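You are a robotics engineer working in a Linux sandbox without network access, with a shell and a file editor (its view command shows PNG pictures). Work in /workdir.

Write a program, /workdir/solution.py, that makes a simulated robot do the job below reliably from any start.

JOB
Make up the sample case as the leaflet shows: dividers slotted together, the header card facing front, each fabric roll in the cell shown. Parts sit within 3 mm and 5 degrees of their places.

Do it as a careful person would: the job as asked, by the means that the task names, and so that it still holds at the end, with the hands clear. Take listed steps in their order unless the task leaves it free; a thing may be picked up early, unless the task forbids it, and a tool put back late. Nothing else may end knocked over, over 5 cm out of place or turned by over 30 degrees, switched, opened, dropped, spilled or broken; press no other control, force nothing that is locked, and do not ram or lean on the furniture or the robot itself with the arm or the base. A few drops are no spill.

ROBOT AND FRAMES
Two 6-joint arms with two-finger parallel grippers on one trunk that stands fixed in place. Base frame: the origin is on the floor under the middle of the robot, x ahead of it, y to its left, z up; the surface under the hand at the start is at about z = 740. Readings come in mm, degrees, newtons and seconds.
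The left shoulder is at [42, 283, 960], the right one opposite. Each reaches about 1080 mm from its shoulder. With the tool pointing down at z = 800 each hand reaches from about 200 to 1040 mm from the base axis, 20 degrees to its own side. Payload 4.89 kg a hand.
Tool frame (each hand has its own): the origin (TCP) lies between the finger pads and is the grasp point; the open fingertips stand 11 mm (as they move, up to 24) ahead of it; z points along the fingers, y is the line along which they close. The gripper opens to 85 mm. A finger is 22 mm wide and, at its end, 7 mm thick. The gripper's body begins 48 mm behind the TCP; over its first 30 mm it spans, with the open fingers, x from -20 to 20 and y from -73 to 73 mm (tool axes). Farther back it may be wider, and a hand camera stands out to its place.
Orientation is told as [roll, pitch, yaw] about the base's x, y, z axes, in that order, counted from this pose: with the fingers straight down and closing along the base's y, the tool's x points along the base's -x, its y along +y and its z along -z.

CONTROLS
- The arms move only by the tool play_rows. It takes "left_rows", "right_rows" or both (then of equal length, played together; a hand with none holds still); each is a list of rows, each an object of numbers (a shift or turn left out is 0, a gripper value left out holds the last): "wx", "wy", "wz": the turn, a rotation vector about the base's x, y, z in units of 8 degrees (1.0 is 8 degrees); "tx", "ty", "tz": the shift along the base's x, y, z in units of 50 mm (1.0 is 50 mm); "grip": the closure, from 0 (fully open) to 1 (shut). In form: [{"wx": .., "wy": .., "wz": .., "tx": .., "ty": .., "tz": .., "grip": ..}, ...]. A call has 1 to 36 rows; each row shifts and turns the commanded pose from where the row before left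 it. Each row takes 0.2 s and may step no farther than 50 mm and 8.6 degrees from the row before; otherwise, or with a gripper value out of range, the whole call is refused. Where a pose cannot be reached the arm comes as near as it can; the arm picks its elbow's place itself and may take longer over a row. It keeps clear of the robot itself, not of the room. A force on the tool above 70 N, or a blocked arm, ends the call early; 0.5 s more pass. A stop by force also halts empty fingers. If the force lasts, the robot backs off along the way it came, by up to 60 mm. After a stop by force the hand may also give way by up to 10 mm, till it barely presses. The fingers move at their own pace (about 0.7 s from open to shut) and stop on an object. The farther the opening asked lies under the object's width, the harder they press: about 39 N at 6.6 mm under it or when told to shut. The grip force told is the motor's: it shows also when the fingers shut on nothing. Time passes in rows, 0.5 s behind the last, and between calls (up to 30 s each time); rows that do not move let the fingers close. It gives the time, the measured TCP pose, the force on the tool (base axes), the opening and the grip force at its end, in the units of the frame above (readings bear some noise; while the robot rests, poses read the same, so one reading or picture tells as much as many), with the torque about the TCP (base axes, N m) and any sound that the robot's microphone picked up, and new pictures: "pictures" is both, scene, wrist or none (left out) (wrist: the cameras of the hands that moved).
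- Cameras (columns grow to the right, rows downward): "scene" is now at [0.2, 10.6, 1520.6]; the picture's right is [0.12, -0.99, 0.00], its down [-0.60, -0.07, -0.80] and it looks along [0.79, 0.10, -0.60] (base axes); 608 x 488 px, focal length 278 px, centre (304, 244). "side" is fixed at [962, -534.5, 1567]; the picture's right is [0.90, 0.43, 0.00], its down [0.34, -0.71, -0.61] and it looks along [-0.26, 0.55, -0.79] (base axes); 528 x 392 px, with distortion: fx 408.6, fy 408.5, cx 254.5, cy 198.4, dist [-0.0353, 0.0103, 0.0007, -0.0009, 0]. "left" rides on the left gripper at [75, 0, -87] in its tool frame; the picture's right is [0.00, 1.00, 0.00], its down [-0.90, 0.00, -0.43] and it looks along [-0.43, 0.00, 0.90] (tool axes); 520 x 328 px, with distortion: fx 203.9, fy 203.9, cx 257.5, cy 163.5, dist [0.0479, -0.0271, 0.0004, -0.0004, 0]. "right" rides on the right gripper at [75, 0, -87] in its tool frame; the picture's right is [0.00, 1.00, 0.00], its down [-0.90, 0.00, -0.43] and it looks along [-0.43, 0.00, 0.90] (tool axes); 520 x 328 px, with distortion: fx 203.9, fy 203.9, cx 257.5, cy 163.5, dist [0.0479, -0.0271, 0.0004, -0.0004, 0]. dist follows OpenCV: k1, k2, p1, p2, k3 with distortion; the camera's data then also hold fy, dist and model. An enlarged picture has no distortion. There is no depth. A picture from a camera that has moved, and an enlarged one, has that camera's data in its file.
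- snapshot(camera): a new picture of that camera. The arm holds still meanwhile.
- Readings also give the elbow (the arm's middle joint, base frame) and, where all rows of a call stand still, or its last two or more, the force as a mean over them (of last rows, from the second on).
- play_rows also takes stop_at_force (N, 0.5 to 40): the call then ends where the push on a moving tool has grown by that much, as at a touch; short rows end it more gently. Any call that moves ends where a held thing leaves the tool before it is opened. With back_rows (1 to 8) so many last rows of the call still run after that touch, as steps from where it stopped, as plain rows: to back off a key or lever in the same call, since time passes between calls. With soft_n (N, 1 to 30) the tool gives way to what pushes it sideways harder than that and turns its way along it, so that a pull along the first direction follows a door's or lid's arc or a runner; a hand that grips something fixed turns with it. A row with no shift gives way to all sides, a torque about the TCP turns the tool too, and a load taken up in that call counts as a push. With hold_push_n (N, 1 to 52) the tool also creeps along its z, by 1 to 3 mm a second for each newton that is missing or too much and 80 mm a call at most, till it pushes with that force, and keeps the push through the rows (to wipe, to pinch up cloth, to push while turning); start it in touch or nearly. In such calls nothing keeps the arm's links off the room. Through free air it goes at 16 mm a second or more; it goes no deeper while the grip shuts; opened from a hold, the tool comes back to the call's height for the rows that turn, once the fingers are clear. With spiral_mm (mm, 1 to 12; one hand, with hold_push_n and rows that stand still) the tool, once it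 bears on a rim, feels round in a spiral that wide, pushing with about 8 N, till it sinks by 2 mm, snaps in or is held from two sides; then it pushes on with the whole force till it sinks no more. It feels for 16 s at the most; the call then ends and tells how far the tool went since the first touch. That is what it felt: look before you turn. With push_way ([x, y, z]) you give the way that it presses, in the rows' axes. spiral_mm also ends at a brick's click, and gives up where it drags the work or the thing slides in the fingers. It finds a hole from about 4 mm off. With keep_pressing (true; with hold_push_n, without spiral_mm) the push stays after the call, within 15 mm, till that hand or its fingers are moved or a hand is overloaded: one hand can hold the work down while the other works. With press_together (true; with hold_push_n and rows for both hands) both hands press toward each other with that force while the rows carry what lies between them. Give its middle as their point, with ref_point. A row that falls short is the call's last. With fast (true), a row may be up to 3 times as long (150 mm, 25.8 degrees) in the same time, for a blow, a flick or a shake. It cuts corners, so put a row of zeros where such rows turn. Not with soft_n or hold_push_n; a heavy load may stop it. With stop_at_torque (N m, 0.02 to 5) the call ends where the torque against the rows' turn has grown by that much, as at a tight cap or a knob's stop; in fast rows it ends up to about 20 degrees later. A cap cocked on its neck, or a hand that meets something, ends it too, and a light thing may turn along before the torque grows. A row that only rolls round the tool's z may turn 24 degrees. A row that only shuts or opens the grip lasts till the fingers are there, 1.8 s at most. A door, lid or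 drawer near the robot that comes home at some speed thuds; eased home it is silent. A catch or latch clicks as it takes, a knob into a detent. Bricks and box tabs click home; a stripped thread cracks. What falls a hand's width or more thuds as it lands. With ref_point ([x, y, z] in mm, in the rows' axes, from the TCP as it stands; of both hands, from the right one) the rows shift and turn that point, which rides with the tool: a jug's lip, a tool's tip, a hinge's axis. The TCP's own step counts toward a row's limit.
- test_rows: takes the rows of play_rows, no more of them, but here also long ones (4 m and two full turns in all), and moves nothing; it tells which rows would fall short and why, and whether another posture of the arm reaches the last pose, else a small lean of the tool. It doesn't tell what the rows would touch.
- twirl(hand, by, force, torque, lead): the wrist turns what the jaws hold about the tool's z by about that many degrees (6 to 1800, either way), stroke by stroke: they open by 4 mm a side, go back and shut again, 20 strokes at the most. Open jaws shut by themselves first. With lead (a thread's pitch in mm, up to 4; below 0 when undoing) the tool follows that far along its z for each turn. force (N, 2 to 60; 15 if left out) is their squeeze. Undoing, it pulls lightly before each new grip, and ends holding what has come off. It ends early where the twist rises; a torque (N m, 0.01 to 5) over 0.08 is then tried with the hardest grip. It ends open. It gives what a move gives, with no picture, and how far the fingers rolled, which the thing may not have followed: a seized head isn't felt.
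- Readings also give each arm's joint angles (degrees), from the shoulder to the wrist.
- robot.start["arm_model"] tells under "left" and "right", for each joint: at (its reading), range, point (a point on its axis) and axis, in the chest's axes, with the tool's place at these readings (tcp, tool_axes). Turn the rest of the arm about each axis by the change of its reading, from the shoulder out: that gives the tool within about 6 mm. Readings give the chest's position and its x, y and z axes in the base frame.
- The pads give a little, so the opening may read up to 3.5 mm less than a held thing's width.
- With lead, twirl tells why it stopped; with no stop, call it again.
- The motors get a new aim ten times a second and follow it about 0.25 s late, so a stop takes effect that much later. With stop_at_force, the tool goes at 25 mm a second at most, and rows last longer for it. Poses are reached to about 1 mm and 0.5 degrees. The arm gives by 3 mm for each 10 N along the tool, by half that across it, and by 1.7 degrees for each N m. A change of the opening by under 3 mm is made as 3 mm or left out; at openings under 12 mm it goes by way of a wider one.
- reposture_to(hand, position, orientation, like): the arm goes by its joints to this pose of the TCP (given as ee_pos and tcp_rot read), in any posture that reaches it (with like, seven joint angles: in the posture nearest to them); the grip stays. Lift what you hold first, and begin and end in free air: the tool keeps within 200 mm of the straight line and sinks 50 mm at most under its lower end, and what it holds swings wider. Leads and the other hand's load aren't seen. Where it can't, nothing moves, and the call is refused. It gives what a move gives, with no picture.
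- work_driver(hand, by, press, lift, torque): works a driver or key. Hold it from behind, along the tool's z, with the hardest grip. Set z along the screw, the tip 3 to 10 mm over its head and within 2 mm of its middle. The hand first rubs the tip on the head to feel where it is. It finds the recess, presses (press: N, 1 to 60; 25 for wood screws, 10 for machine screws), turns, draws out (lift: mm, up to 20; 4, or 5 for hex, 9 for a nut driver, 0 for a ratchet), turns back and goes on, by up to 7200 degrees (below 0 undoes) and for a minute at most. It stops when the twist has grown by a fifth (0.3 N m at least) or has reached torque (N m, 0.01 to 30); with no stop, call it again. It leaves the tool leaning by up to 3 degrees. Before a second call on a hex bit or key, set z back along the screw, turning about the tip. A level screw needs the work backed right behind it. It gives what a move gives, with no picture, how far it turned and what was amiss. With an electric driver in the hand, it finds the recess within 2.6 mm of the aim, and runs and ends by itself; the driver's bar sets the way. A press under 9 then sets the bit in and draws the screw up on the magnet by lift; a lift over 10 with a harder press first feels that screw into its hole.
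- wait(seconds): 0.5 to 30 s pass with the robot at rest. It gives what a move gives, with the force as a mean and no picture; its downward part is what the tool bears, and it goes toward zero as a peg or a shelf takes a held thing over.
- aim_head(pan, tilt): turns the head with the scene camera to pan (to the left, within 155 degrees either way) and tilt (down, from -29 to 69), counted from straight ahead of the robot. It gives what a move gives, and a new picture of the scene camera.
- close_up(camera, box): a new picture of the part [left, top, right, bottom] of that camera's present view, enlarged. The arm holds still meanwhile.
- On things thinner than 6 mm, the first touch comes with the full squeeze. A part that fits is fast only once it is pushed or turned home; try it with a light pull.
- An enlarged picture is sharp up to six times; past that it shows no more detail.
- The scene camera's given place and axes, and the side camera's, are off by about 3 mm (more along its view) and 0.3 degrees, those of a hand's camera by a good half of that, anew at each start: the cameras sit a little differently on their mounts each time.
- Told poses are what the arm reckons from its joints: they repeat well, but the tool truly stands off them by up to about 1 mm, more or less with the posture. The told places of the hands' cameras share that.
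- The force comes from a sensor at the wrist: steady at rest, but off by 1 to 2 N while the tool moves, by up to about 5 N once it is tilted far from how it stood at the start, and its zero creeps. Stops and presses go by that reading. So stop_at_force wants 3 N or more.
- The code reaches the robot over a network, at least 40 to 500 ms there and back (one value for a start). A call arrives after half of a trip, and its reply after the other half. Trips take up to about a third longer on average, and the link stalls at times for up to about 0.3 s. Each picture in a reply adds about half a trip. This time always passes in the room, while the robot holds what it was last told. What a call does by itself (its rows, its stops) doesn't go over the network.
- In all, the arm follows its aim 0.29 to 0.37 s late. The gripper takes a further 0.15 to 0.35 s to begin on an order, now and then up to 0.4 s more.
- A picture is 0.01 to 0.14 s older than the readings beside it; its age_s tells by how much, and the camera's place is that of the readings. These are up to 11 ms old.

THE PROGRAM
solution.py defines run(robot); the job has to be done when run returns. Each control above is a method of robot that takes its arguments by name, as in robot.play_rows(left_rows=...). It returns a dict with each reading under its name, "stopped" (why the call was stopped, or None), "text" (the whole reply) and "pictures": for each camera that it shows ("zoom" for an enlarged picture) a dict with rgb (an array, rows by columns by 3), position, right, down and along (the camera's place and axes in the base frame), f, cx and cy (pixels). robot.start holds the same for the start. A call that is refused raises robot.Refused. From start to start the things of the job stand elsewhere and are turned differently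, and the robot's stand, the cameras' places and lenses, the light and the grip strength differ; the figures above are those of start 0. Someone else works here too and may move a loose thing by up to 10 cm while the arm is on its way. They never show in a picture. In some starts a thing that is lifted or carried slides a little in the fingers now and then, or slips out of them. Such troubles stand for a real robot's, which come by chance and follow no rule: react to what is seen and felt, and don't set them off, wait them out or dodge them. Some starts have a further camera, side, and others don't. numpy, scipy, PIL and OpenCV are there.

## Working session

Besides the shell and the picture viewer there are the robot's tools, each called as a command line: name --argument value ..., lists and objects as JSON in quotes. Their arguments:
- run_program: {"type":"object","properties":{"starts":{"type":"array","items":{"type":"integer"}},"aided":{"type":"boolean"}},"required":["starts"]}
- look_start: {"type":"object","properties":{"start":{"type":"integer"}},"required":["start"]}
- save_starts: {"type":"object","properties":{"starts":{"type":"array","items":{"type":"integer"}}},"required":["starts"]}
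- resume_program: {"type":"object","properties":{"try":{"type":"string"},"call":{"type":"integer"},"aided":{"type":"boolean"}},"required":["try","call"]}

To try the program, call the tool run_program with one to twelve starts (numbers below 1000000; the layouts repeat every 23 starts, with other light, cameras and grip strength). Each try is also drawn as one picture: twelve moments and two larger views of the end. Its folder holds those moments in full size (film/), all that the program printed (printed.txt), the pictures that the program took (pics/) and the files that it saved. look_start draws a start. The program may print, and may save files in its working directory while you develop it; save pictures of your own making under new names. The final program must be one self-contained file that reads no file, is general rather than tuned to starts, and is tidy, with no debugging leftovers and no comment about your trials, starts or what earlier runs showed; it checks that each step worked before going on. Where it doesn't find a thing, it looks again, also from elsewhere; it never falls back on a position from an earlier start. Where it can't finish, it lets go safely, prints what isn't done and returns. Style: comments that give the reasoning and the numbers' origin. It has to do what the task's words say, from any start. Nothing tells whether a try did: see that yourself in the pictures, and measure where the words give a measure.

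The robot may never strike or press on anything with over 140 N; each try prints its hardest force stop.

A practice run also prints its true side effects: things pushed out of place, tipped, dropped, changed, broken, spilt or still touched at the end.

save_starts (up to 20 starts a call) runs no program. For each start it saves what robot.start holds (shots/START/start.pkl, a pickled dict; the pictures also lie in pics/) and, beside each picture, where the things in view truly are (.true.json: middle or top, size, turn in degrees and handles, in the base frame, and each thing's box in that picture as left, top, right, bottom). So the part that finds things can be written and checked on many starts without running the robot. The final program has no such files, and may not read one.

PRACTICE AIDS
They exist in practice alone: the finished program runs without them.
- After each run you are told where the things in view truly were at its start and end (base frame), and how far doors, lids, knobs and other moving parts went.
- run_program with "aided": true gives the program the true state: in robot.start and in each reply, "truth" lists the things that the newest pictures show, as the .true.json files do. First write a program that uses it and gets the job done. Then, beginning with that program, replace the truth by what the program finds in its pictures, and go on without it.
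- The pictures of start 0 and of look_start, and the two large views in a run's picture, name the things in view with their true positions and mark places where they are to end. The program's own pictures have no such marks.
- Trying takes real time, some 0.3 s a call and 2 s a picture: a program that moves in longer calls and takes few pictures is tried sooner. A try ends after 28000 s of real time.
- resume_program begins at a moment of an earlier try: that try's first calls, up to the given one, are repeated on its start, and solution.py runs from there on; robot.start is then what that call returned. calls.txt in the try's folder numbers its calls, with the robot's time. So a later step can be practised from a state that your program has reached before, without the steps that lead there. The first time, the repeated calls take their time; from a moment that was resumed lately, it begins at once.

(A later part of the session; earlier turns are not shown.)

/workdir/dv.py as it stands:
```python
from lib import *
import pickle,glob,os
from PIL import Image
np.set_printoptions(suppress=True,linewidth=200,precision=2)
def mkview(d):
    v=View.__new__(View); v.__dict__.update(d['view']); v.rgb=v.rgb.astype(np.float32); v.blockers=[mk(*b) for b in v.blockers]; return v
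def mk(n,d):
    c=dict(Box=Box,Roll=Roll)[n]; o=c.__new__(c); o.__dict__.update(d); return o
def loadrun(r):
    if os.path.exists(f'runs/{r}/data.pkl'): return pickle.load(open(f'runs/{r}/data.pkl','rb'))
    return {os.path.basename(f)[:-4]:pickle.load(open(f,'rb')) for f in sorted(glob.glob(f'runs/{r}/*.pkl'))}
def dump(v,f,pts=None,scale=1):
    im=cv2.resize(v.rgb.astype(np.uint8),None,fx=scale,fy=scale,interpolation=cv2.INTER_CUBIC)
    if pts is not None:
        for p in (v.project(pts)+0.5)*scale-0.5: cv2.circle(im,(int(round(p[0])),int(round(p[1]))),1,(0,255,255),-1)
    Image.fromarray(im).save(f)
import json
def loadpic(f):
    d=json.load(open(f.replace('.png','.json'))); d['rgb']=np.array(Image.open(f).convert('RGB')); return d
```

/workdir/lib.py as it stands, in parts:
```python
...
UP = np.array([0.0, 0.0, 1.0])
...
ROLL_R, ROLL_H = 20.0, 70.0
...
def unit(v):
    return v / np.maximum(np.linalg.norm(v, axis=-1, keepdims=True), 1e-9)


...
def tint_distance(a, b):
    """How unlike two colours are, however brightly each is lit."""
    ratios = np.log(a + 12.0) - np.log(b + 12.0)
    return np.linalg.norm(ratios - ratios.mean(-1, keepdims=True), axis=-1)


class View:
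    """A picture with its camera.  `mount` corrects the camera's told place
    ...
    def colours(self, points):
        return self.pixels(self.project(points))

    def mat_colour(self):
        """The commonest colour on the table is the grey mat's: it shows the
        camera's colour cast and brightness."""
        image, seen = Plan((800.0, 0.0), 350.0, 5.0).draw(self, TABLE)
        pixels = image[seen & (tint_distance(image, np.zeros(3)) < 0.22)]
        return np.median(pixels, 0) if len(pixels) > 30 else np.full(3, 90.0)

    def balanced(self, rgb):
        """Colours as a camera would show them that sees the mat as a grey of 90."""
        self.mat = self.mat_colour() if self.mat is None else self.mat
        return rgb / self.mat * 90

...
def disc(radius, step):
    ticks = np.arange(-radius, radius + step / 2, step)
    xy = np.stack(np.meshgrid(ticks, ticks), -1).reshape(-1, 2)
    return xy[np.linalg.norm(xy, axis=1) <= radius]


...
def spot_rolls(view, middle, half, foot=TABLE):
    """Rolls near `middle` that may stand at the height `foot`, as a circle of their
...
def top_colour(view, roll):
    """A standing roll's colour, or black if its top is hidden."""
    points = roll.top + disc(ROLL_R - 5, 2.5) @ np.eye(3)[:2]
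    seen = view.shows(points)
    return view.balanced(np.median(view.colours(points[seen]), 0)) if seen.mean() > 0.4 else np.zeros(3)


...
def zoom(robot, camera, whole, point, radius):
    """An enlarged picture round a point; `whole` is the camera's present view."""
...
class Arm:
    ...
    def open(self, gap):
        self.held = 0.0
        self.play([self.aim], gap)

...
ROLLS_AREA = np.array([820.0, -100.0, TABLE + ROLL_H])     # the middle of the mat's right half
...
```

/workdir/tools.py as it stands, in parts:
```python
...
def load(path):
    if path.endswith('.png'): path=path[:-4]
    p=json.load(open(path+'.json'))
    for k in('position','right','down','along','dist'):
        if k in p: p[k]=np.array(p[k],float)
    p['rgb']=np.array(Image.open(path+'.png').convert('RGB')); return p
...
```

run_program --starts '[54,70,71,72,73,74,75,76,77,78,79,80]' --aided true

```text
start 54: the program ran to its end; ended at 491 s after 305 calls; force stops 0; side effects: none; picture: runs/023_start54/film.png
truly, at the start (base frame, mm): sample case middle [888.0, -57.0, 769.0], turned -92.0 degrees; long divider middle [669.0, 155.0, 768.0], turned -94.0 degrees; cross divider middle [748.0, 150.0, 768.0], turned -94.0 degrees; long divider middle [708.0, 153.0, 768.0], turned -94.0 degrees; cross divider middle [788.0, 147.0, 768.0], turned -94.0 degrees; header card middle [825.0, 144.0, 810.0], turned -94.0 degrees; fabric roll middle [862.0, -279.0, 775.0], turned 156.0 degrees; fabric roll middle [1041.0, -343.0, 775.0], turned -92.0 degrees; fabric roll middle [705.0, -190.0, 775.0], turned -95.0 degrees; fabric roll middle [913.0, -213.0, 775.0], turned -87.0 degrees; fabric roll middle [716.0, -360.0, 775.0], turned -118.0 degrees;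 fabric roll middle [976.0, -186.0, 775.0], turned -71.0 degrees; fabric roll middle [715.0, -250.0, 775.0], turned -100.0 degrees; fabric roll middle [832.0, -367.0, 775.0], turned -61.0 degrees; fabric roll middle [817.0, -205.0, 775.0], turned -94.0 degrees; slotted block middle [748.0, 150.0, 750.0], turned -94.0 degrees
truly, at the end (base frame, mm): sample case middle [809.0, -50.0, 769.0], turned -86.0 degrees; long divider middle [828.0, -48.0, 767.0], turned -86.0 degrees; cross divider middle [806.0, -76.0, 767.0], turned -176.0 degrees; long divider middle [781.0, -51.0, 767.0], turned -86.0 degrees; cross divider middle [803.0, -25.0, 767.0], turned -176.0 degrees; header card middle [886.0, -44.0, 809.0], turned -86.0 degrees; fabric roll middle [847.0, 3.0, 782.0], turned -170.0 degrees; fabric roll middle [850.0, -46.0, 782.0], turned -53.0 degrees; fabric roll middle [854.0, -98.0, 782.0], turned -30.0 degrees; fabric roll middle [800.0, 1.0, 782.0], turned -57.0 degrees; fabric roll middle [802.0, -51.0, 782.0], turned -79.0 degrees; fabric roll middle [807.0, -101.0, 782.0], turned -42.0 degrees; fabric roll middle [754.0, -2.0, 782.0], turned -71.0 degrees; fabric roll middle [757.0, -54.0, 782.0], turned -21.0 degrees; fabric roll middle [760.0, -104.0, 782.0], turned -67.0 degrees
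The case is made up.
CHECK 012345678 {'long ': (1.1, 0), 'cross': (0.8, 0), 'heade': (0.8, 0), 'fabri': (2.1, 0)}

start 70: the program ran to its end; ended at 445 s after 297 calls; force stops 0; side effects: none; picture: runs/023_start70/film.png
truly, at the start (base frame, mm): sample case middle [785.0, 23.0, 769.0], turned -87.0 degrees; long divider middle [791.0, 243.0, 768.0], turned -90.0 degrees; cross divider middle [871.0, 243.0, 768.0], turned -90.0 degrees; long divider middle [831.0, 243.0, 768.0], turned -90.0 degrees; cross divider middle [911.0, 243.0, 768.0], turned -90.0 degrees; header card middle [948.0, 243.0, 810.0], turned -90.0 degrees; fabric roll middle [792.0, -208.0, 775.0], turned -98.0 degrees; fabric roll middle [890.0, -324.0, 775.0], turned -81.0 degrees; fabric roll middle [641.0, -59.0, 775.0], turned -58.0 degrees; fabric roll middle [946.0, -117.0, 775.0], turned 148.0 degrees; fabric roll middle [670.0, -266.0, 775.0], turned -77.0 degrees; fabric roll middle [976.0, -184.0, 775.0], turned -99.0 degrees; fabric roll middle [668.0, -153.0, 775.0], turned -107.0 degrees; fabric roll middle [803.0, -332.0, 775.0], turned -59.0 degrees; fabric roll middle [837.0, -143.0, 775.0], turned -75.0 degrees; slotted block middle [871.0, 243.0, 750.0], turned -90.0 degrees
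truly, at the end (base frame, mm): sample case middle [785.0, 24.0, 769.0], turned -87.0 degrees; long divider middle [804.0, 25.0, 767.0], turned -87.0 degrees; cross divider middle [782.0, -2.0, 767.0], turned -177.0 degrees; long divider middle [757.0, 22.0, 767.0], turned -87.0 degrees; cross divider middle [779.0, 49.0, 767.0], turned -177.0 degrees; header card middle [862.0, 28.0, 809.0], turned -87.0 degrees; fabric roll middle [824.0, 76.0, 782.0], turned -72.0 degrees; fabric roll middle [827.0, 25.0, 782.0], turned -44.0 degrees; fabric roll middle [829.0, -25.0, 782.0], turned -46.0 degrees; fabric roll middle [777.0, 73.0, 782.0], turned 172.0 degrees; fabric roll middle [779.0, 22.0, 782.0], turned -47.0 degrees; fabric roll middle [783.0, -28.0, 782.0], turned -70.0 degrees; fabric roll middle [730.0, 70.0, 782.0], turned -87.0 degrees; fabric roll middle [733.0, 21.0, 782.0], turned -22.0 degrees; fabric roll middle [735.0, -31.0, 782.0], turned -51.0 degrees
The case is made up.
CHECK 012345678 {'long ': (0.7, 0), 'cross': (0.7, 0), 'heade': (0.5, 0), 'fabri': (2.2, 0)}

start 71: the program ran to its end; ended at 282 s after 160 calls; force stops 0; side effects: none; picture: runs/023_start71/film.png
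truly, at the start (base frame, mm): sample case middle [835.0, 128.0, 769.0], turned 91.0 degrees; long divider middle [762.0, 384.0, 768.0], turned -111.0 degrees; cross divider middle [836.0, 355.0, 768.0], turned -111.0 degrees; long divider middle [799.0, 369.0, 768.0], turned -111.0 degrees; cross divider middle [874.0, 340.0, 768.0], turned -111.0 degrees; header card middle [908.0, 326.0, 810.0], turned -111.0 degrees; fabric roll middle [928.0, -131.0, 775.0], turned -88.0 degrees; fabric roll middle [940.0, -195.0, 775.0], turned -76.0 degrees; fabric roll middle [791.0, -114.0, 775.0], turned -96.0 degrees; fabric roll middle [934.0, -30.0, 775.0], turned -97.0 degrees; fabric roll middle [630.0, -189.0, 775.0], turned -64.0 degrees; fabric roll middle [857.0, -118.0, 775.0], turned 61.0 degrees; fabric roll middle [706.0, -152.0, 775.0], turned -82.0 degrees; fabric roll middle [825.0, -190.0, 775.0], turned -74.0 degrees; fabric roll middle [681.0, -28.0, 775.0], turned -54.0 degrees; slotted block middle [836.0, 355.0, 750.0], turned -111.0 degrees
truly, at the end (base frame, mm): sample case middle [826.0, 99.0, 769.0], turned -64.0 degrees; long divider middle [842.0, 107.0, 767.0], turned -64.0 degrees; cross divider middle [833.0, 74.0, 767.0], turned -154.0 degrees; long divider middle [800.0, 86.0, 767.0], turned -64.0 degrees; cross divider middle [810.0, 119.0, 767.0], turned -154.0 degrees; header card middle [895.0, 133.0, 809.0], turned -64.0 degrees; fabric roll middle [928.0, -131.0, 775.0], turned -88.0 degrees; fabric roll middle [940.0, -195.0, 775.0], turned -76.0 degrees; fabric roll middle [791.0, -114.0, 775.0], turned -96.0 degrees; fabric roll middle [934.0, -30.0, 775.0], turned -97.0 degrees; fabric roll middle [630.0, -189.0, 775.0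], turned -64.0 degrees; fabric roll middle [857.0, -118.0, 775.0], turned 61.0 degrees; fabric roll middle [706.0, -152.0, 775.0], turned -82.0 degrees; fabric roll middle [825.0, -190.0, 775.0], turned -74.0 degrees; fabric roll middle [681.0, -28.0, 775.0], turned -54.0 degrees
Stopped, as a roll is not where it was.  Not done: the roll for row 1 column 1, the roll for row 1 column 2, the roll for row 1 column 3, the roll for row 2 column 1, the roll for row 2 column 2, the roll for row 2 column 3, the roll for row 3 column 1, the roll for row 3 column 2, the roll for row 3 column 3.
TROUBLE a roll is not where it was
INSPECT 2 [ 792.41 -113.12  773.45] 0.07 0.79
TROUBLE a roll is not where it was
INSPECT 2 [ 792.39 -113.25  773.44] 0.08 0.83
TROUBLE a roll is not where it was
INSPECT 2 [ 792.49 -113.2   773.52] 0.08 0.8
TROUBLE a roll is not where it was
CHECK 558288888 {'long ': (0.6, 0), 'cross': (0.8, 0), 'heade': (0.6, 0), 'fabri': (278.6, 0)}

start 72: the program ran to its end; ended at 461 s after 302 calls; force stops 0; side effects: none; picture: runs/023_start72/film.png
truly, at the start (base frame, mm): sample case middle [852.0, 106.0, 769.0], turned -90.0 degrees; long divider middle [844.0, 379.0, 768.0], turned -123.0 degrees; cross divider middle [911.0, 335.0, 768.0], turned -123.0 degrees; long divider middle [877.0, 357.0, 768.0], turned -123.0 degrees; cross divider middle [944.0, 313.0, 768.0], turned -123.0 degrees; header card middle [975.0, 293.0, 810.0], turned -123.0 degrees; fabric roll middle [811.0, -133.0, 775.0], turned -86.0 degrees; fabric roll middle [883.0, -230.0, 775.0], turned -51.0 degrees; fabric roll middle [622.0, 56.0, 775.0], turned -98.0 degrees; fabric roll middle [896.0, -58.0, 775.0], turned -99.0 degrees; fabric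 roll middle [648.0, -190.0, 775.0], turned -40.0 degrees; fabric roll middle [988.0, -103.0, 775.0], turned -119.0 degrees; fabric roll middle [723.0, -130.0, 775.0], turned -95.0 degrees; fabric roll middle [812.0, -236.0, 775.0], turned -94.0 degrees; fabric roll middle [821.0, -51.0, 775.0], turned -89.0 degrees; slotted block middle [911.0, 335.0, 750.0], turned -123.0 degrees
truly, at the end (base frame, mm): sample case middle [853.0, 106.0, 769.0], turned -90.0 degrees; long divider middle [871.0, 106.0, 767.0], turned -90.0 degrees; cross divider middle [848.0, 81.0, 767.0], turned 180.0 degrees; long divider middle [824.0, 106.0, 767.0], turned -90.0 degrees; cross divider middle [848.0, 131.0, 767.0], turned 180.0 degrees; header card middle [930.0, 106.0, 809.0], turned -90.0 degrees; fabric roll middle [894.0, 157.0, 782.0], turned -67.0 degrees; fabric roll middle [894.0, 105.0, 782.0], turned -24.0 degrees; fabric roll middle [894.0, 55.0, 782.0], turned -98.0 degrees; fabric roll middle [848.0, 156.0, 782.0], turned -82.0 degrees; fabric roll middle [846.0, 105.0, 782.0], turned -21.0 degrees; fabric roll middle [846.0, 55.0, 782.0], turned -97.0 degrees; fabric roll middle [800.0, 156.0, 782.0], turned -79.0 degrees; fabric roll middle [801.0, 106.0, 782.0], turned -68.0 degrees; fabric roll middle [800.0, 55.0, 782.0], turned -75.0 degrees
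The case is made up.
CHECK 012345678 {'long ': (0.5, 0), 'cross': (0.5, 0), 'heade': (0.5, 0), 'fabri': (2.2, 0)}

start 73: the program ran to its end; ended at 595 s after 347 calls; force stops 0; side effects: none; picture: runs/023_start73/film.png
truly, at the start (base frame, mm): sample case middle [830.0, -20.0, 769.0], turned -89.0 degrees; long divider middle [773.0, 182.0, 768.0], turned -76.0 degrees; cross divider middle [850.0, 202.0, 768.0], turned -76.0 degrees; long divider middle [811.0, 192.0, 768.0], turned -76.0 degrees; cross divider middle [889.0, 212.0, 768.0], turned -76.0 degrees; header card middle [925.0, 221.0, 810.0], turned -76.0 degrees; fabric roll middle [866.0, -278.0, 775.0], turned -91.0 degrees; fabric roll middle [920.0, -337.0, 775.0], turned -82.0 degrees; fabric roll middle [756.0, -171.0, 775.0], turned 103.0 degrees; fabric roll middle [925.0, -166.0, 775.0], turned -97.0 degrees; fabric roll middle [702.0, -255.0, 775.0], turned 165.0 degrees; fabric roll middle [927.0, -253.0, 775.0], turned -68.0 degrees; fabric roll middle [780.0, -320.0, 775.0], turned -114.0 degrees; fabric roll middle [856.0, -375.0, 775.0], turned -91.0 degrees; fabric roll middle [826.0, -219.0, 775.0], turned -92.0 degrees; slotted block middle [850.0, 202.0, 750.0], turned -76.0 degrees
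truly, at the end (base frame, mm): sample case middle [828.0, -20.0, 769.0], turned -83.0 degrees; long divider middle [847.0, -18.0, 767.0], turned -83.0 degrees; cross divider middle [826.0, -46.0, 767.0], turned -173.0 degrees; long divider middle [800.0, -23.0, 767.0], turned -83.0 degrees; cross divider middle [820.0, 5.0, 767.0], turned -173.0 degrees; header card middle [905.0, -9.0, 809.0], turned -83.0 degrees; fabric roll middle [864.0, 35.0, 782.0], turned -54.0 degrees; fabric roll middle [869.0, -16.0, 782.0], turned -41.0 degrees; fabric roll middle [875.0, -66.0, 782.0], turned 130.0 degrees; fabric roll middle [816.0, 30.0, 782.0], turned -66.0 degrees; fabric roll middle [822.0, -20.0, 782.0], turned -162.0 degrees; fabric roll middle [828.0, -71.0, 782.0], turned -32.0 degrees; fabric roll middle [770.0, 23.0, 782.0], turned -75.0 degrees; fabric roll middle [776.0, -26.0, 782.0], turned -47.0 degrees; fabric roll middle [783.0, -76.0, 782.0], turned -60.0 degrees
Stopped, as a roll is not in its cell.  Not done: the roll for row 2 column 1.
PRESSED card [0.69 2.14] 3.56 [-0.1 -1.5  1.3] 0.0
TROUBLE a roll is not where it was
TROUBLE a roll is not in its cell
INSPECT 3 [818.15  30.41 776.26] 0.06 0.8
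INSPECT 7 [ 856.94 -375.76  773.16] 0.1 0.97
TROUBLE a roll is not in its cell
INSPECT 3 [815.67  28.92 781.28] 0.04 0.93
TROUBLE a roll is not in its cell
INSPECT 3 [815.8   29.13 781.48] 0.04 0.85
TROUBLE a roll is not in its cell
INSPECT 3 [815.82  28.69 781.42] 0.04 0.85
TROUBLE a roll is not in its cell
CHECK 012345678 {'long ': (0.7, 0), 'cross': (0.3, 0), 'heade': (1.8, 0), 'fabri': (1.3, 0)}

start 74: the program ran to its end; ended at 482 s after 307 calls; force stops 0; side effects: none; picture: runs/023_start74/film.png
truly, at the start (base frame, mm): sample case middle [890.0, 70.0, 769.0], turned -96.0 degrees; long divider middle [697.0, 263.0, 768.0], turned -81.0 degrees; cross divider middle [776.0, 277.0, 768.0], turned -81.0 degrees; long divider middle [736.0, 270.0, 768.0], turned -81.0 degrees; cross divider middle [815.0, 283.0, 768.0], turned -81.0 degrees; header card middle [852.0, 289.0, 810.0], turned -81.0 degrees; fabric roll middle [849.0, -165.0, 775.0], turned -121.0 degrees; fabric roll middle [1019.0, -153.0, 775.0], turned -96.0 degrees; fabric roll middle [676.0, 29.0, 775.0], turned -122.0 degrees; fabric roll middle [946.0, -110.0, 775.0], turned -92.0 degrees; fabric roll middle [690.0, -257.0, 775.0], turned 137.0 degrees; fabric roll middle [917.0, -176.0, 775.0], turned -104.0 degrees; fabric roll middle [763.0, -178.0, 775.0], turned -63.0 degrees; fabric roll middle [928.0, -246.0, 775.0], turned -72.0 degrees; fabric roll middle [788.0, -91.0, 775.0], turned 61.0 degrees; slotted block middle [776.0, 277.0, 750.0], turned -81.0 degrees
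truly, at the end (base frame, mm): sample case middle [866.0, 71.0, 769.0], turned -78.0 degrees; long divider middle [884.0, 75.0, 767.0], turned -78.0 degrees; cross divider middle [867.0, 45.0, 767.0], turned -168.0 degrees; long divider middle [838.0, 65.0, 767.0], turned -78.0 degrees; cross divider middle [856.0, 95.0, 767.0], turned -168.0 degrees; header card middle [941.0, 89.0, 809.0], turned -78.0 degrees; fabric roll middle [896.0, 129.0, 782.0], turned -86.0 degrees; fabric roll middle [907.0, 79.0, 782.0], turned -59.0 degrees; fabric roll middle [918.0, 29.0, 782.0], turned -106.0 degrees; fabric roll middle [849.0, 120.0, 782.0], turned -59.0 degrees; fabric roll middle [862.0, 70.0, 782.0], turned 175.0 degrees; fabric roll middle [871.0, 21.0, 782.0], turned -67.0 degrees; fabric roll middle [804.0, 110.0, 782.0], turned -30.0 degrees; fabric roll middle [814.0, 59.0, 782.0], turned -31.0 degrees; fabric roll middle [825.0, 10.0, 782.0], turned 89.0 degrees
The case is made up.
CHECK 012345678 {'long ': (0.2, 0), 'cross': (0.6, 0), 'heade': (2.1, 0), 'fabri': (1.6, 0)}

start 75: the program ran to its end; ended at 511 s after 333 calls; force stops 0; side effects: none; picture: runs/023_start75/film.png
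truly, at the start (base frame, mm): sample case middle [818.0, -58.0, 769.0], turned 85.0 degrees; long divider middle [744.0, 189.0, 768.0], turned -114.0 degrees; cross divider middle [816.0, 156.0, 768.0], turned -114.0 degrees; long divider middle [780.0, 172.0, 768.0], turned -114.0 degrees; cross divider middle [853.0, 139.0, 768.0], turned -114.0 degrees; header card middle [887.0, 124.0, 810.0], turned -114.0 degrees; fabric roll middle [839.0, -283.0, 775.0], turned -87.0 degrees; fabric roll middle [1022.0, -294.0, 775.0], turned -35.0 degrees; fabric roll middle [756.0, -199.0, 775.0], turned -71.0 degrees; fabric roll middle [921.0, -198.0, 775.0], turned -83.0 degrees; fabric roll middle [746.0, -340.0, 775.0], turned -140.0 degrees; fabric roll middle [938.0, -311.0, 775.0], turned 13.0 degrees; fabric roll middle [672.0, -196.0, 775.0], turned -61.0 degrees; fabric roll middle [839.0, -353.0, 775.0], turned -72.0 degrees; fabric roll middle [823.0, -207.0, 775.0], turned -107.0 degrees; slotted block middle [816.0, 156.0, 750.0], turned -114.0 degrees
truly, at the end (base frame, mm): sample case middle [742.0, -59.0, 769.0], turned -64.0 degrees; long divider middle [759.0, -51.0, 767.0], turned -65.0 degrees; cross divider middle [749.0, -84.0, 767.0], turned -154.0 degrees; long divider middle [716.0, -72.0, 767.0], turned -64.0 degrees; cross divider middle [727.0, -38.0, 767.0], turned -154.0 degrees; header card middle [811.0, -25.0, 809.0], turned -64.0 degrees; fabric roll middle [758.0, 4.0, 782.0], turned -32.0 degrees; fabric roll middle [781.0, -42.0, 782.0], turned 23.0 degrees; fabric roll middle [802.0, -88.0, 782.0], turned -23.0 degrees; fabric roll middle [716.0, -17.0, 782.0], turned -32.0 degrees; fabric roll middle [737.0, -62.0, 782.0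], turned -82.0 degrees; fabric roll middle [760.0, -109.0, 782.0], turned 71.0 degrees; fabric roll middle [673.0, -37.0, 782.0], turned -15.0 degrees; fabric roll middle [696.0, -83.0, 782.0], turned 81.0 degrees; fabric roll middle [717.0, -128.0, 782.0], turned -57.0 degrees
The case is made up.
OFF 7
CHECK 012345678 {'long ': (0.6, 0), 'cross': (0.7, 0), 'heade': (0.6, 0), 'fabri': (2.0, 0)}

start 76: the program ran to its end; ended at 578 s after 298 calls; force stops 0; side effects: none; picture: runs/023_start76/film.png
truly, at the start (base frame, mm): sample case middle [853.0, -20.0, 769.0], turned -90.0 degrees; long divider middle [827.0, 200.0, 768.0], turned -92.0 degrees; cross divider middle [907.0, 197.0, 768.0], turned -92.0 degrees; long divider middle [867.0, 198.0, 768.0], turned -92.0 degrees; cross divider middle [947.0, 196.0, 768.0], turned -92.0 degrees; header card middle [984.0, 195.0, 810.0], turned -92.0 degrees; fabric roll middle [856.0, -271.0, 775.0], turned -111.0 degrees; fabric roll middle [984.0, -352.0, 775.0], turned -11.0 degrees; fabric roll middle [704.0, -183.0, 775.0], turned -88.0 degrees; fabric roll middle [930.0, -172.0, 775.0], turned -90.0 degrees; fabric roll middle [733.0, -370.0, 775.0], turned -111.0 degrees; fabric roll middle [987.0, -253.0, 775.0], turned 9.0 degrees; fabric roll middle [677.0, -250.0, 775.0], turned -83.0 degrees; fabric roll middle [867.0, -377.0, 775.0], turned -118.0 degrees; fabric roll middle [766.0, -211.0, 775.0], turned -90.0 degrees
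truly, at the end (base frame, mm): sample case middle [828.0, -21.0, 769.0], turned -84.0 degrees; long divider middle [846.0, -18.0, 767.0], turned -84.0 degrees; cross divider middle [825.0, -47.0, 767.0], turned -174.0 degrees; long divider middle [799.0, -24.0, 767.0], turned -84.0 degrees; cross divider middle [820.0, 4.0, 767.0], turned -174.0 degrees; header card middle [904.0, -11.0, 809.0], turned -84.0 degrees; fabric roll middle [864.0, 34.0, 782.0], turned -75.0 degrees; fabric roll middle [870.0, -17.0, 782.0], turned 32.0 degrees; fabric roll middle [875.0, -67.0, 782.0], turned -61.0 degrees; fabric roll middle [817.0, 30.0, 782.0], turned -59.0 degrees; fabric roll middle [822.0, -22.0, 782.0], turned -69.0 degrees; fabric roll middle [828.0, -72.0, 782.0], turned 45.0 degrees; fabric roll middle [770.0, 24.0, 782.0], turned -52.0 degrees; fabric roll middle [776.0, -26.0, 782.0], turned -75.0 degrees; fabric roll middle [780.0, -77.0, 782.0], turned -61.0 degrees
The case is made up.
CHECK 012345678 {'long ': (1.1, 0), 'cross': (0.7, 0), 'heade': (2.1, 0), 'fabri': (1.6, 0)}

start 77: the program ran to its end; ended at 479 s after 308 calls; force stops 0; side effects: none; picture: runs/023_start77/film.png
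truly, at the start (base frame, mm): sample case middle [888.0, -57.0, 769.0], turned -92.0 degrees; long divider middle [669.0, 155.0, 768.0], turned -94.0 degrees; cross divider middle [748.0, 150.0, 768.0], turned -94.0 degrees; long divider middle [708.0, 153.0, 768.0], turned -94.0 degrees; cross divider middle [788.0, 147.0, 768.0], turned -94.0 degrees; header card middle [825.0, 144.0, 810.0], turned -94.0 degrees; fabric roll middle [862.0, -279.0, 775.0], turned 156.0 degrees; fabric roll middle [1041.0, -343.0, 775.0], turned -92.0 degrees; fabric roll middle [705.0, -190.0, 775.0], turned -95.0 degrees; fabric roll middle [913.0, -213.0, 775.0], turned -87.0 degrees; fabric roll middle [716.0, -360.0, 775.0], turned -118.0 degrees; fabric roll middle [976.0, -186.0, 775.0], turned -71.0 degrees; fabric roll middle [715.0, -250.0, 775.0], turned -100.0 degrees; fabric roll middle [832.0, -367.0, 775.0], turned -61.0 degrees; fabric roll middle [817.0, -205.0, 775.0], turned -94.0 degrees; slotted block middle [748.0, 150.0, 750.0], turned -94.0 degrees
truly, at the end (base frame, mm): sample case middle [805.0, -57.0, 769.0], turned -86.0 degrees; long divider middle [823.0, -56.0, 767.0], turned -85.0 degrees; cross divider middle [802.0, -83.0, 767.0], turned -175.0 degrees; long divider middle [776.0, -60.0, 767.0], turned -85.0 degrees; cross divider middle [798.0, -33.0, 767.0], turned -176.0 degrees; header card middle [882.0, -50.0, 809.0], turned -86.0 degrees; fabric roll middle [842.0, -4.0, 782.0], turned -169.0 degrees; fabric roll middle [846.0, -55.0, 782.0], turned -52.0 degrees; fabric roll middle [850.0, -105.0, 782.0], turned -30.0 degrees; fabric roll middle [796.0, -8.0, 782.0], turned -56.0 degrees; fabric roll middle [799.0, -59.0, 782.0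], turned -79.0 degrees; fabric roll middle [802.0, -109.0, 782.0], turned -41.0 degrees; fabric roll middle [749.0, -12.0, 782.0], turned -70.0 degrees; fabric roll middle [752.0, -62.0, 782.0], turned -20.0 degrees; fabric roll middle [756.0, -112.0, 782.0], turned -66.0 degrees
The case is made up.
CHECK 012345678 {'long ': (1.2, 0), 'cross': (1.1, 0), 'heade': (1.7, 0), 'fabri': (2.3, 0)}

start 78: the program ran to its end; ended at 514 s after 295 calls; force stops 0; side effects: none; picture: runs/023_start78/film.png
truly, at the start (base frame, mm): sample case middle [832.0, 8.0, 769.0], turned -103.0 degrees; long divider middle [754.0, 269.0, 768.0], turned -121.0 degrees; cross divider middle [822.0, 227.0, 768.0], turned -121.0 degrees; long divider middle [788.0, 248.0, 768.0], turned -121.0 degrees; cross divider middle [857.0, 207.0, 768.0], turned -121.0 degrees; header card middle [888.0, 187.0, 810.0], turned -121.0 degrees; fabric roll middle [865.0, -239.0, 775.0], turned -81.0 degrees; fabric roll middle [937.0, -320.0, 775.0], turned -94.0 degrees; fabric roll middle [747.0, -152.0, 775.0], turned -90.0 degrees; fabric roll middle [914.0, -164.0, 775.0], turned -87.0 degrees; fabric roll middle [663.0, -238.0, 775.0], turned -105.0 degrees; fabric roll middle [931.0, -235.0, 775.0], turned -81.0 degrees; fabric roll middle [688.0, -110.0, 775.0], turned 10.0 degrees; fabric roll middle [751.0, -305.0, 775.0], turned -141.0 degrees; fabric roll middle [842.0, -144.0, 775.0], turned -82.0 degrees; slotted block middle [822.0, 227.0, 750.0], turned -121.0 degrees
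truly, at the end (base frame, mm): sample case middle [823.0, -9.0, 769.0], turned -86.0 degrees; long divider middle [841.0, -8.0, 767.0], turned -86.0 degrees; cross divider middle [820.0, -35.0, 767.0], turned -176.0 degrees; long divider middle [795.0, -11.0, 767.0], turned -86.0 degrees; cross divider middle [817.0, 16.0, 767.0], turned -176.0 degrees; header card middle [900.0, -3.0, 809.0], turned -86.0 degrees; fabric roll middle [860.0, 44.0, 782.0], turned -49.0 degrees; fabric roll middle [864.0, -7.0, 782.0], turned -57.0 degrees; fabric roll middle [868.0, -58.0, 782.0], turned -67.0 degrees; fabric roll middle [813.0, 41.0, 782.0], turned -60.0 degrees; fabric roll middle [817.0, -10.0, 782.0], turned -77.0 degrees; fabric roll middle [821.0, -62.0, 782.0], turned -49.0 degrees; fabric roll middle [767.0, 37.0, 782.0], turned 27.0 degrees; fabric roll middle [771.0, -13.0, 782.0], turned -107.0 degrees; fabric roll middle [774.0, -64.0, 782.0], turned -58.0 degrees
The case is made up.
CHECK 012345678 {'long ': (0.5, 0), 'cross': (0.8, 0), 'heade': (0.8, 0), 'fabri': (1.9, 0)}

start 79: the program ran to its end; ended at 486 s after 295 calls; force stops 0; side effects: none; picture: runs/023_start79/film.png
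truly, at the start (base frame, mm): sample case middle [821.0, 20.0, 769.0], turned -91.0 degrees; long divider middle [726.0, 236.0, 768.0], turned -89.0 degrees; cross divider middle [806.0, 237.0, 768.0], turned -89.0 degrees; long divider middle [766.0, 237.0, 768.0], turned -89.0 degrees; cross divider middle [846.0, 238.0, 768.0], turned -89.0 degrees; header card middle [884.0, 238.0, 810.0], turned -89.0 degrees; fabric roll middle [857.0, -221.0, 775.0], turned -87.0 degrees; fabric roll middle [932.0, -278.0, 775.0], turned -90.0 degrees; fabric roll middle [667.0, -62.0, 775.0], turned -14.0 degrees; fabric roll middle [985.0, -107.0, 775.0], turned 49.0 degrees; fabric roll middle [693.0, -209.0, 775.0], turned -116.0 degrees; fabric roll middle [1014.0, -178.0, 775.0], turned -121.0 degrees; fabric roll middle [734.0, -114.0, 775.0], turned 111.0 degrees; fabric roll middle [841.0, -332.0, 775.0], turned -108.0 degrees; fabric roll middle [818.0, -139.0, 775.0], turned -66.0 degrees; slotted block middle [806.0, 237.0, 750.0], turned -89.0 degrees
truly, at the end (base frame, mm): sample case middle [822.0, 20.0, 769.0], turned -91.0 degrees; long divider middle [840.0, 20.0, 767.0], turned -91.0 degrees; cross divider middle [816.0, -6.0, 767.0], turned 179.0 degrees; long divider middle [793.0, 20.0, 767.0], turned -91.0 degrees; cross divider middle [817.0, 46.0, 767.0], turned 180.0 degrees; header card middle [898.0, 20.0, 809.0], turned -91.0 degrees; fabric roll middle [863.0, 70.0, 782.0], turned -62.0 degrees; fabric roll middle [863.0, 19.0, 782.0], turned -60.0 degrees; fabric roll middle [862.0, -32.0, 782.0], turned -5.0 degrees; fabric roll middle [817.0, 70.0, 782.0], turned 69.0 degrees; fabric roll middle [816.0, 20.0, 782.0], turned -96.0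 degrees; fabric roll middle [814.0, -31.0, 782.0], turned -96.0 degrees; fabric roll middle [769.0, 71.0, 782.0], turned 125.0 degrees; fabric roll middle [769.0, 20.0, 782.0], turned -75.0 degrees; fabric roll middle [769.0, -31.0, 782.0], turned -47.0 degrees
The case is made up.
TROUBLE a roll is not in its cell
INSPECT 3 [818.21  72.13 776.44] 0.04 0.91
TROUBLE a roll is not in its cell
INSPECT 3 [818.32  72.3  776.41] 0.05 0.93
CHECK 012345678 {'long ': (0.7, 0), 'cross': (0.8, 0), 'heade': (1.7, 0), 'fabri': (2.1, 0)}

start 80: the program ran to its end; ended at 425 s after 294 calls; force stops 0; side effects: none; picture: runs/023_start80/film.png
truly, at the start (base frame, mm): sample case middle [768.0, 19.0, 769.0], turned -97.0 degrees; long divider middle [588.0, 241.0, 768.0], turned -87.0 degrees; cross divider middle [668.0, 245.0, 768.0], turned -87.0 degrees; long divider middle [628.0, 243.0, 768.0], turned -87.0 degrees; cross divider middle [708.0, 247.0, 768.0], turned -87.0 degrees; header card middle [745.0, 249.0, 810.0], turned -87.0 degrees; fabric roll middle [747.0, -197.0, 775.0], turned 164.0 degrees; fabric roll middle [865.0, -306.0, 775.0], turned -117.0 degrees; fabric roll middle [609.0, -120.0, 775.0], turned -109.0 degrees; fabric roll middle [838.0, -138.0, 775.0], turned -88.0 degrees; fabric roll middle [593.0, -285.0, 775.0], turned -100.0 degrees; fabric roll middle [828.0, -208.0, 775.0], turned -94.0 degrees; fabric roll middle [588.0, -207.0, 775.0], turned -102.0 degrees; fabric roll middle [672.0, -300.0, 775.0], turned -99.0 degrees; fabric roll middle [766.0, -127.0, 775.0], turned 31.0 degrees; slotted block middle [668.0, 245.0, 750.0], turned -87.0 degrees
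truly, at the end (base frame, mm): sample case middle [768.0, 19.0, 769.0], turned -97.0 degrees; long divider middle [787.0, 17.0, 767.0], turned -97.0 degrees; cross divider middle [761.0, -6.0, 767.0], turned 173.0 degrees; long divider middle [741.0, 23.0, 767.0], turned -97.0 degrees; cross divider middle [767.0, 45.0, 767.0], turned 173.0 degrees; header card middle [845.0, 11.0, 809.0], turned -97.0 degrees; fabric roll middle [815.0, 65.0, 782.0], turned 179.0 degrees; fabric roll middle [809.0, 13.0, 782.0], turned -92.0 degrees; fabric roll middle [803.0, -37.0, 782.0], turned -105.0 degrees; fabric roll middle [769.0, 69.0, 782.0], turned -75.0 degrees; fabric roll middle [762.0, 19.0, 782.0], turned -81.0 degrees; fabric roll middle [756.0, -31.0, 782.0], turned -76.0 degrees; fabric roll middle [723.0, 75.0, 782.0], turned -91.0 degrees; fabric roll middle [717.0, 25.0, 782.0], turned -77.0 degrees; fabric roll middle [710.0, -26.0, 782.0], turned 42.0 degrees
The case is made up.
CHECK 012345678 {'long ': (1.4, 0), 'cross': (1.1, 0), 'heade': (1.6, 0), 'fabri': (1.3, 0)}
```

```bash
cd /workdir; ls runs/023_start74/pics | tail -5; for s in 71 73 79; do grep -E "^(set|roll|discs)" runs/023_start$s/log.txt | cut -c1-120 | grep -E "^(discs|set [23]|roll [23])"; done; grep -h "^set" runs/023_*/log.txt | tr -d '[]' | awk '{n[$2]++; x[$2]+=$3; y[$2]+=$4; xx[$2]+=$3*$3; yy[$2]+=$4*$4; t[$2]+=$6; if($6>m[$2])m[$2]=$6} END{for(c=0;c<9;c++) printf "%d n%d  x %.2f sd %.2f  y %.2f sd %.2f tint %.2f max %.2f\n",c,n[c],x[c]/n[c],sqrt(xx[c]/n[c]-(x[c]/n[c])^2),y[c]/n[c],sqrt(yy[c]/n[c]-(y[c]/n[c])^2),t[c]/n[c],m[c]}'; grep -h "^card inserted" runs/023_*/log.txt | cut -c1-70
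```

```text
344_zoom.png
347_zoom.json
347_zoom.png
349_scene.json
349_scene.png
discs [0.03 0.01 0.04 0.25 0.03 0.04 0.1  0.05 0.09] [0.37 0.35 0.26 0.37 0.41 0.4  0.33 0.34 0.34]
discs [0.05 0.03 0.06 0.26 0.04 0.06 0.13 0.07 0.11] [0.36 0.32 0.24 0.38 0.41 0.4  0.32 0.35 0.37]
roll 3 right [  0.   -28.    16.21] fit [ 0.77  1.65 -1.  ] 0.92
roll 3 right [  0.   -28.    16.56] fit [11.85 -0.7  -0.98] 0.91
set 3 [-0.29  0.54] 0.87 0.2
roll 2 right [  0.   -28.    19.87] fit [ 8.72 -0.18 -0.99] 0.9
set 2 [0.04 0.74] 0.97 0.02
set 3 [-1.07 -0.22] 0.84 0.18
set 2 [-0.63 -0.56] 0.91 0.01
set 3 [-1.02 -0.22] 0.82 0.18
set 2 [-0.74 -0.54] 0.87 0.02
set 3 [-1.13 -0.33] 0.88 0.19
set 2 [-0.65 -0.54] 0.87 0.02
set 3 [-1.02 -0.08] 0.86 0.18
discs [0.02 0.02 0.05 0.31 0.04 0.04 0.14 0.08 0.14] [0.37 0.33 0.22 0.37 0.41 0.4  0.32 0.35 0.35]
roll 3 right [  0.   -28.    18.75] fit [ 0.36  0.67 -0.63] 0.91
set 3 [ 0.3  -0.36] 0.93 0.19
roll 2 right [  0.   -28.    30.53] fit [ 1.57  1.51 -0.83] 0.92
set 2 [ 0.37 -0.28] 0.96 0.01
set 3 [-0.32 -0.89] 0.85 0.18
set 2 [ 0.19 -1.37] 0.87 0.01
set 3 [-0.27 -0.63] 0.85 0.13
0 n27  x 0.12 sd 0.41  y 0.02 sd 0.55 tint 0.02 max 0.07
1 n27  x 0.09 sd 0.58  y -0.37 sd 0.62 tint 0.02 max 0.04
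2 n25  x 0.18 sd 0.44  y -0.31 sd 0.68 tint 0.02 max 0.03
3 n27  x -0.16 sd 0.63  y -0.12 sd 0.76 tint 0.10 max 0.20
4 n25  x -0.35 sd 0.69  y -0.29 sd 0.60 tint 0.02 max 0.03
5 n25  x -0.26 sd 0.46  y -0.36 sd 0.75 tint 0.02 max 0.05
6 n25  x -0.23 sd 0.55  y -0.29 sd 0.73 tint 0.04 max 0.09
7 n26  x -0.16 sd 0.83  y -0.25 sd 0.60 tint 0.03 max 0.06
8 n25  x -0.06 sd 0.68  y 0.05 sd 0.60 tint 0.04 max 0.08
card inserted [ 1.42 -0.72  0.19] [ 0.1   0.1  -0.03] [-0.2 -0.5  3. ]
card inserted [ 0.45 -0.25 -0.2 ] [-0.4  -0.1  -0.14] [1.9 1.6 2. ] [-
card inserted [ 1.01 -0.6  -1.43] [-0.2   0.    0.15] [0.7 1.2 2.7] [-
card inserted [ 0.82 -0.58 -0.8 ] [ 0.  -0.3 -0.1] [ 1.1 -0.8  3.3] [-
card inserted [ 1.75 -0.59 -0.3 ] [-0.2   0.1  -0.23] [ 0.  -1.3  3.3]
card inserted [ 1.97 -0.45 -0.73] [ 0.1  -0.2   0.28] [0.6 1.5 1.6] [-
card inserted [ 0.55 -0.49 -0.14] [ 0.1  -0.1  -0.02] [-1.5  2.2  3.9]
card inserted [ 1.24  0.78 -0.5 ] [-0.5   0.1  -0.31] [1.4 0.4 3.7] [-
card inserted [ 1.07 -0.73 -0.26] [-0.3  -0.2  -0.06] [-2.4 -0.8  1.2]
card inserted [ 0.04 -0.76 -0.71] [-0.1  -0.3  -0.06] [-0.6 -0.4  3.5]
card inserted [ 1.06 -0.23 -0.98] [-0.1 -0.1 -0. ] [ 0.6 -2.4  2.9] [-
card inserted [ 1.88  0.03 -0.07] [-0.1   0.   -0.04] [0.7 1.3 2.7] [-
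```

View /workdir/runs/023_start74/film.png

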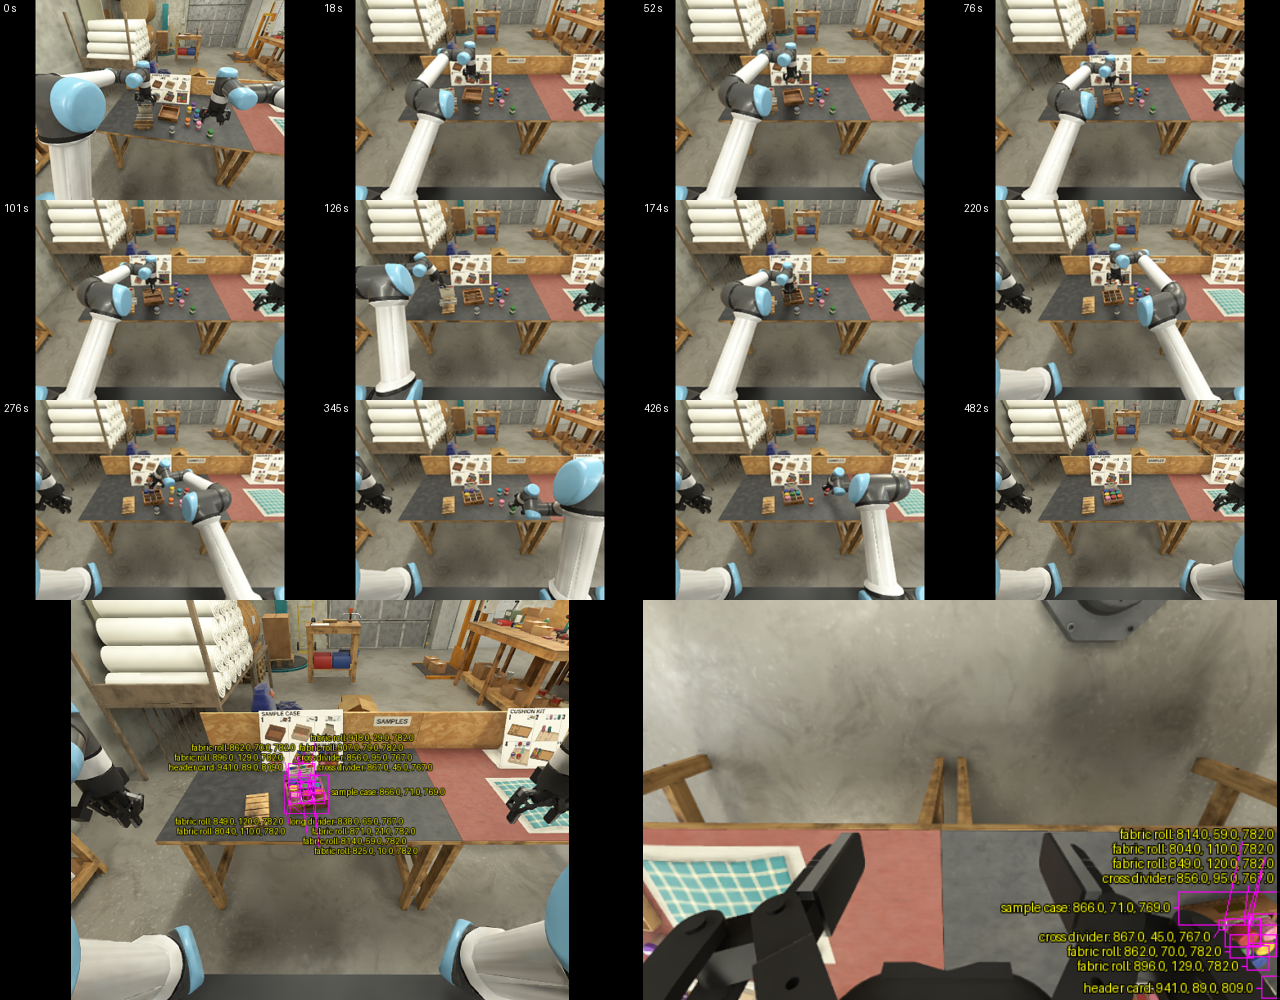

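```bash
cd /workdir; grep -A40 "mount right" runs/023_start71/log.txt | cut -c1-200 | head -24; python3 - <<'E'
from dv import *
for s in (71,73,79,70):
    D=loadrun(f'023_start{s}')
    st=pickle.load(open(sorted(glob.glob(f'runs/023_start{s}/state*.sav'),key=os.path.getmtime)[-1],'rb'))
    print(s,'head colours',np.round(st['colours']).astype(int).tolist())
    for k in D:
        if k.startswith('pick'):
            v=mkview(D[k]); r=spot_rolls(v,D[k]['top'],20)[0][0]; c=top_colour(v,r)
            if k[4] in '03': print(k,np.round(c),'raw',np.round(c*v.mat/90),'mat',v.mat,np.round(tint_distance(st['colours'],c),2))
E
```

```text
mount right [ 0.01 -2.52  0.7   0.02  0.01  0.01] [825.96  99.06  26.08   0.  ] [np.float64(0.98), np.float64(0.96), np.float64(0.97), np.float64(0.99)]
CALL 135 step
plan 0 6.09
roll 0 right [  0.   -28.    -1.29] fit [14.98 -0.57 -0.81] 0.83
TROUBLE a roll is not where it was
CALL 137 survey
leaflet [967.66  25.51   4.  ] 0.86 edge 560.4 case [823.51  97.9   26.2   -7.25] 0.76 0.91
spots [0.96, 0.94, 0.91, 0.89, 0.89, 0.84, 0.82, 0.81, 0.7, 0.65, 0.61, 0.6]
fallen [(array([ 573., -246.,  755.]), np.float64(0.24), np.float32(0.56)), (array([ 868., -221.,  829.]), np.float64(0.28), np.float32(0.55)), (array([ 783., -114.,  775.]), np.float64(0.87), 1.0), (
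rough 2 [ 783.36 -114.24  774.77] 0.04 0.87
fallen [(array([ 897., -171.,  795.]), np.float64(0.43), np.float32(0.6)), (array([ 878., -163.,  769.]), np.float64(0.28), np.float32(0.55)), (array([ 792., -113.,  773.]), np.float64(0.79), 1.0)]
INSPECT 2 [ 792.41 -113.12  773.45] 0.07 0.79
CALL 142 step
plan 0 6.09
roll 0 right [  0.   -28.   -11.33] fit [14.23 -0.66 -0.81] 0.79
TROUBLE a roll is not where it was
CALL 144 survey
leaflet [967.66  25.51   4.  ] 0.86 edge 560.4 case [823.62  98.04  26.22  -7.36] 0.76 0.91
spots [0.96, 0.94, 0.91, 0.89, 0.89, 0.84, 0.82, 0.81, 0.7, 0.65, 0.61, 0.59]
rough 2 [ 780.25 -114.75  775.  ] 0.0 1.0
fallen [(array([ 849., -152.,  767.]), np.float64(0.28), np.float32(0.61)), (array([ 757., -147.,  804.]), np.float64(0.3), np.float32(0.57)), (array([ 792., -113.,  773.]), np.float64(0.83), 1.0)]
INSPECT 2 [ 792.39 -113.25  773.44] 0.08 0.83
CALL 149 step
plan 0 6.09
71 head colours [[67, 85, 155], [112, 81, 148], [109, 112, 116], [198, 182, 78], [77, 128, 76], [58, 128, 137], [195, 131, 157], [161, 68, 66], [189, 109, 61]]
pick0''' [ 98. 122. 218.] raw [ 83. 104. 168.] mat [76.41 76.93 69.57] [0.01 0.39 0.5  1.2  0.74 0.4  0.67 1.1  1.24]
pick0'' [ 93. 117. 209.] raw [ 79. 100. 161.] mat [76.41 76.93 69.57] [0.   0.4  0.5  1.2  0.74 0.4  0.67 1.1  1.24]
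pick0' [ 89. 111. 201.] raw [ 75.  95. 155.] mat [76.41 76.93 69.57] [0.   0.4  0.51 1.2  0.75 0.4  0.67 1.1  1.25]
pick0 [ 89. 112. 201.] raw [ 76.  96. 155.] mat [76.41 76.93 69.57] [0.   0.4  0.51 1.2  0.74 0.4  0.67 1.1  1.25]
73 head colours [[74, 95, 175], [121, 88, 164], [119, 123, 129], [209, 194, 81], [77, 129, 77], [67, 146, 157], [208, 144, 175], [180, 77, 76], [202, 119, 67]]
pick0 [ 93. 118. 216.] raw [ 76.  93. 153.] mat [73.02 70.94 63.96] [0.01 0.4  0.52 1.24 0.76 0.4  0.67 1.11 1.26]
pick3' [264. 227.  81.] raw [214. 179.  58.] mat [73.02 70.94 63.96] [1.39 1.17 0.88 0.16 0.76 1.3  0.84 0.67 0.33]
pick3 [254. 217.  75.] raw [206. 171.  54.] mat [73.02 70.94 63.96] [1.41 1.19 0.9  0.18 0.78 1.32 0.86 0.68 0.34]
79 head colours [[70, 89, 159], [116, 84, 154], [117, 120, 124], [197, 187, 85], [77, 126, 75], [66, 142, 150], [196, 141, 165], [171, 74, 71], [192, 116, 66]]
pick0 [ 79. 101. 181.] raw [ 86. 101. 167.] mat [97.69 90.21 83.45] [0.01 0.41 0.51 1.14 0.74 0.39 0.65 1.1  1.22]
pick3 [233. 210.  80.] raw [253. 210.  75.] mat [97.69 90.21 83.45] [1.29 1.09 0.8  0.15 0.67 1.21 0.77 0.63 0.31]
70 head colours [[69, 87, 158], [113, 81, 151], [117, 120, 124], [214, 190, 71], [76, 127, 75], [66, 142, 150], [210, 141, 168], [169, 70, 68], [206, 118, 64]]
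pick0 [ 84. 106. 192.] raw [ 65.  81. 138.] mat [69.69 69.44 64.73] [0.01 0.4  0.51 1.32 0.76 0.4  0.69 1.12 1.28]
pick3 [251. 211.  73.] raw [194. 162.  52.] mat [69.69 69.44 64.73] [1.4  1.2  0.9  0.09 0.79 1.32 0.85 0.67 0.33]
```

```bash
cd /workdir; python3 - <<'E'
from dv import *
import lib
lib.say=lambda *a:None
for s in (71,73,79,70,77):
    fs=sorted(glob.glob(f'runs/023_start{s}/pics/*zoom.png'))[:5]
    st=pickle.load(open(sorted(glob.glob(f'runs/023_start{s}/state*.sav'),key=os.path.getmtime)[0],'rb'))
    v=View(loadpic(fs[2]))
    for r,sc in spot_rolls(v,ROLLS_AREA,380)[:9]:
        px=v.colours(r.top + disc(ROLL_R - 5, 2.5) @ np.eye(3)[:2]); m=np.median(px,0)
        if m[0]>1.7*m[2] and m[1]>1.7*m[2] and m[0]>m[1]*0.9 and m[1]>0.8*m[0]:
            side=v.colours(r.middle+np.outer(np.linspace(15,28,6),UP)+ROLL_R*unit((v.eye-r.top)*(1,1,0)))
            print(s,'mat',v.mat_colour(),'top',m,'p15',np.percentile(px,15,axis=0),'side',np.median(side,0), v.balanced(np.median(side,0))*2)
E
```

```text
71 mat [112.71 111.29 100.46] top [248.2  225.23  86.96] p15 [233.17 207.09  71.29] side [162.61 132.64  37.66] [259.68 214.53  67.47]
73 mat [106.26 101.69  89.54] top [247.35 218.92  80.96] p15 [235.02 201.24  67.07] side [121.54  92.73  21.88] [205.88 164.14  43.99]
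79 mat [114.63 106.28 100.23] top [250.75 221.39  94.8 ] p15 [237.51 204.76  76.84] side [174.19 134.14  38.56] [273.52 227.19  69.24]
70 mat [102.89 100.37  95.3 ] top [244.31 212.27  75.05] p15 [226.34 189.19  59.47] side [144.55 113.25  32.45] [252.87 203.09  61.28]
77 mat [72.65 69.59 62.25] top [187.53 156.19  51.19] p15 [169.62 139.05  38.28] side [121.41  93.39  19.53] [300.79 241.57  56.48]
```

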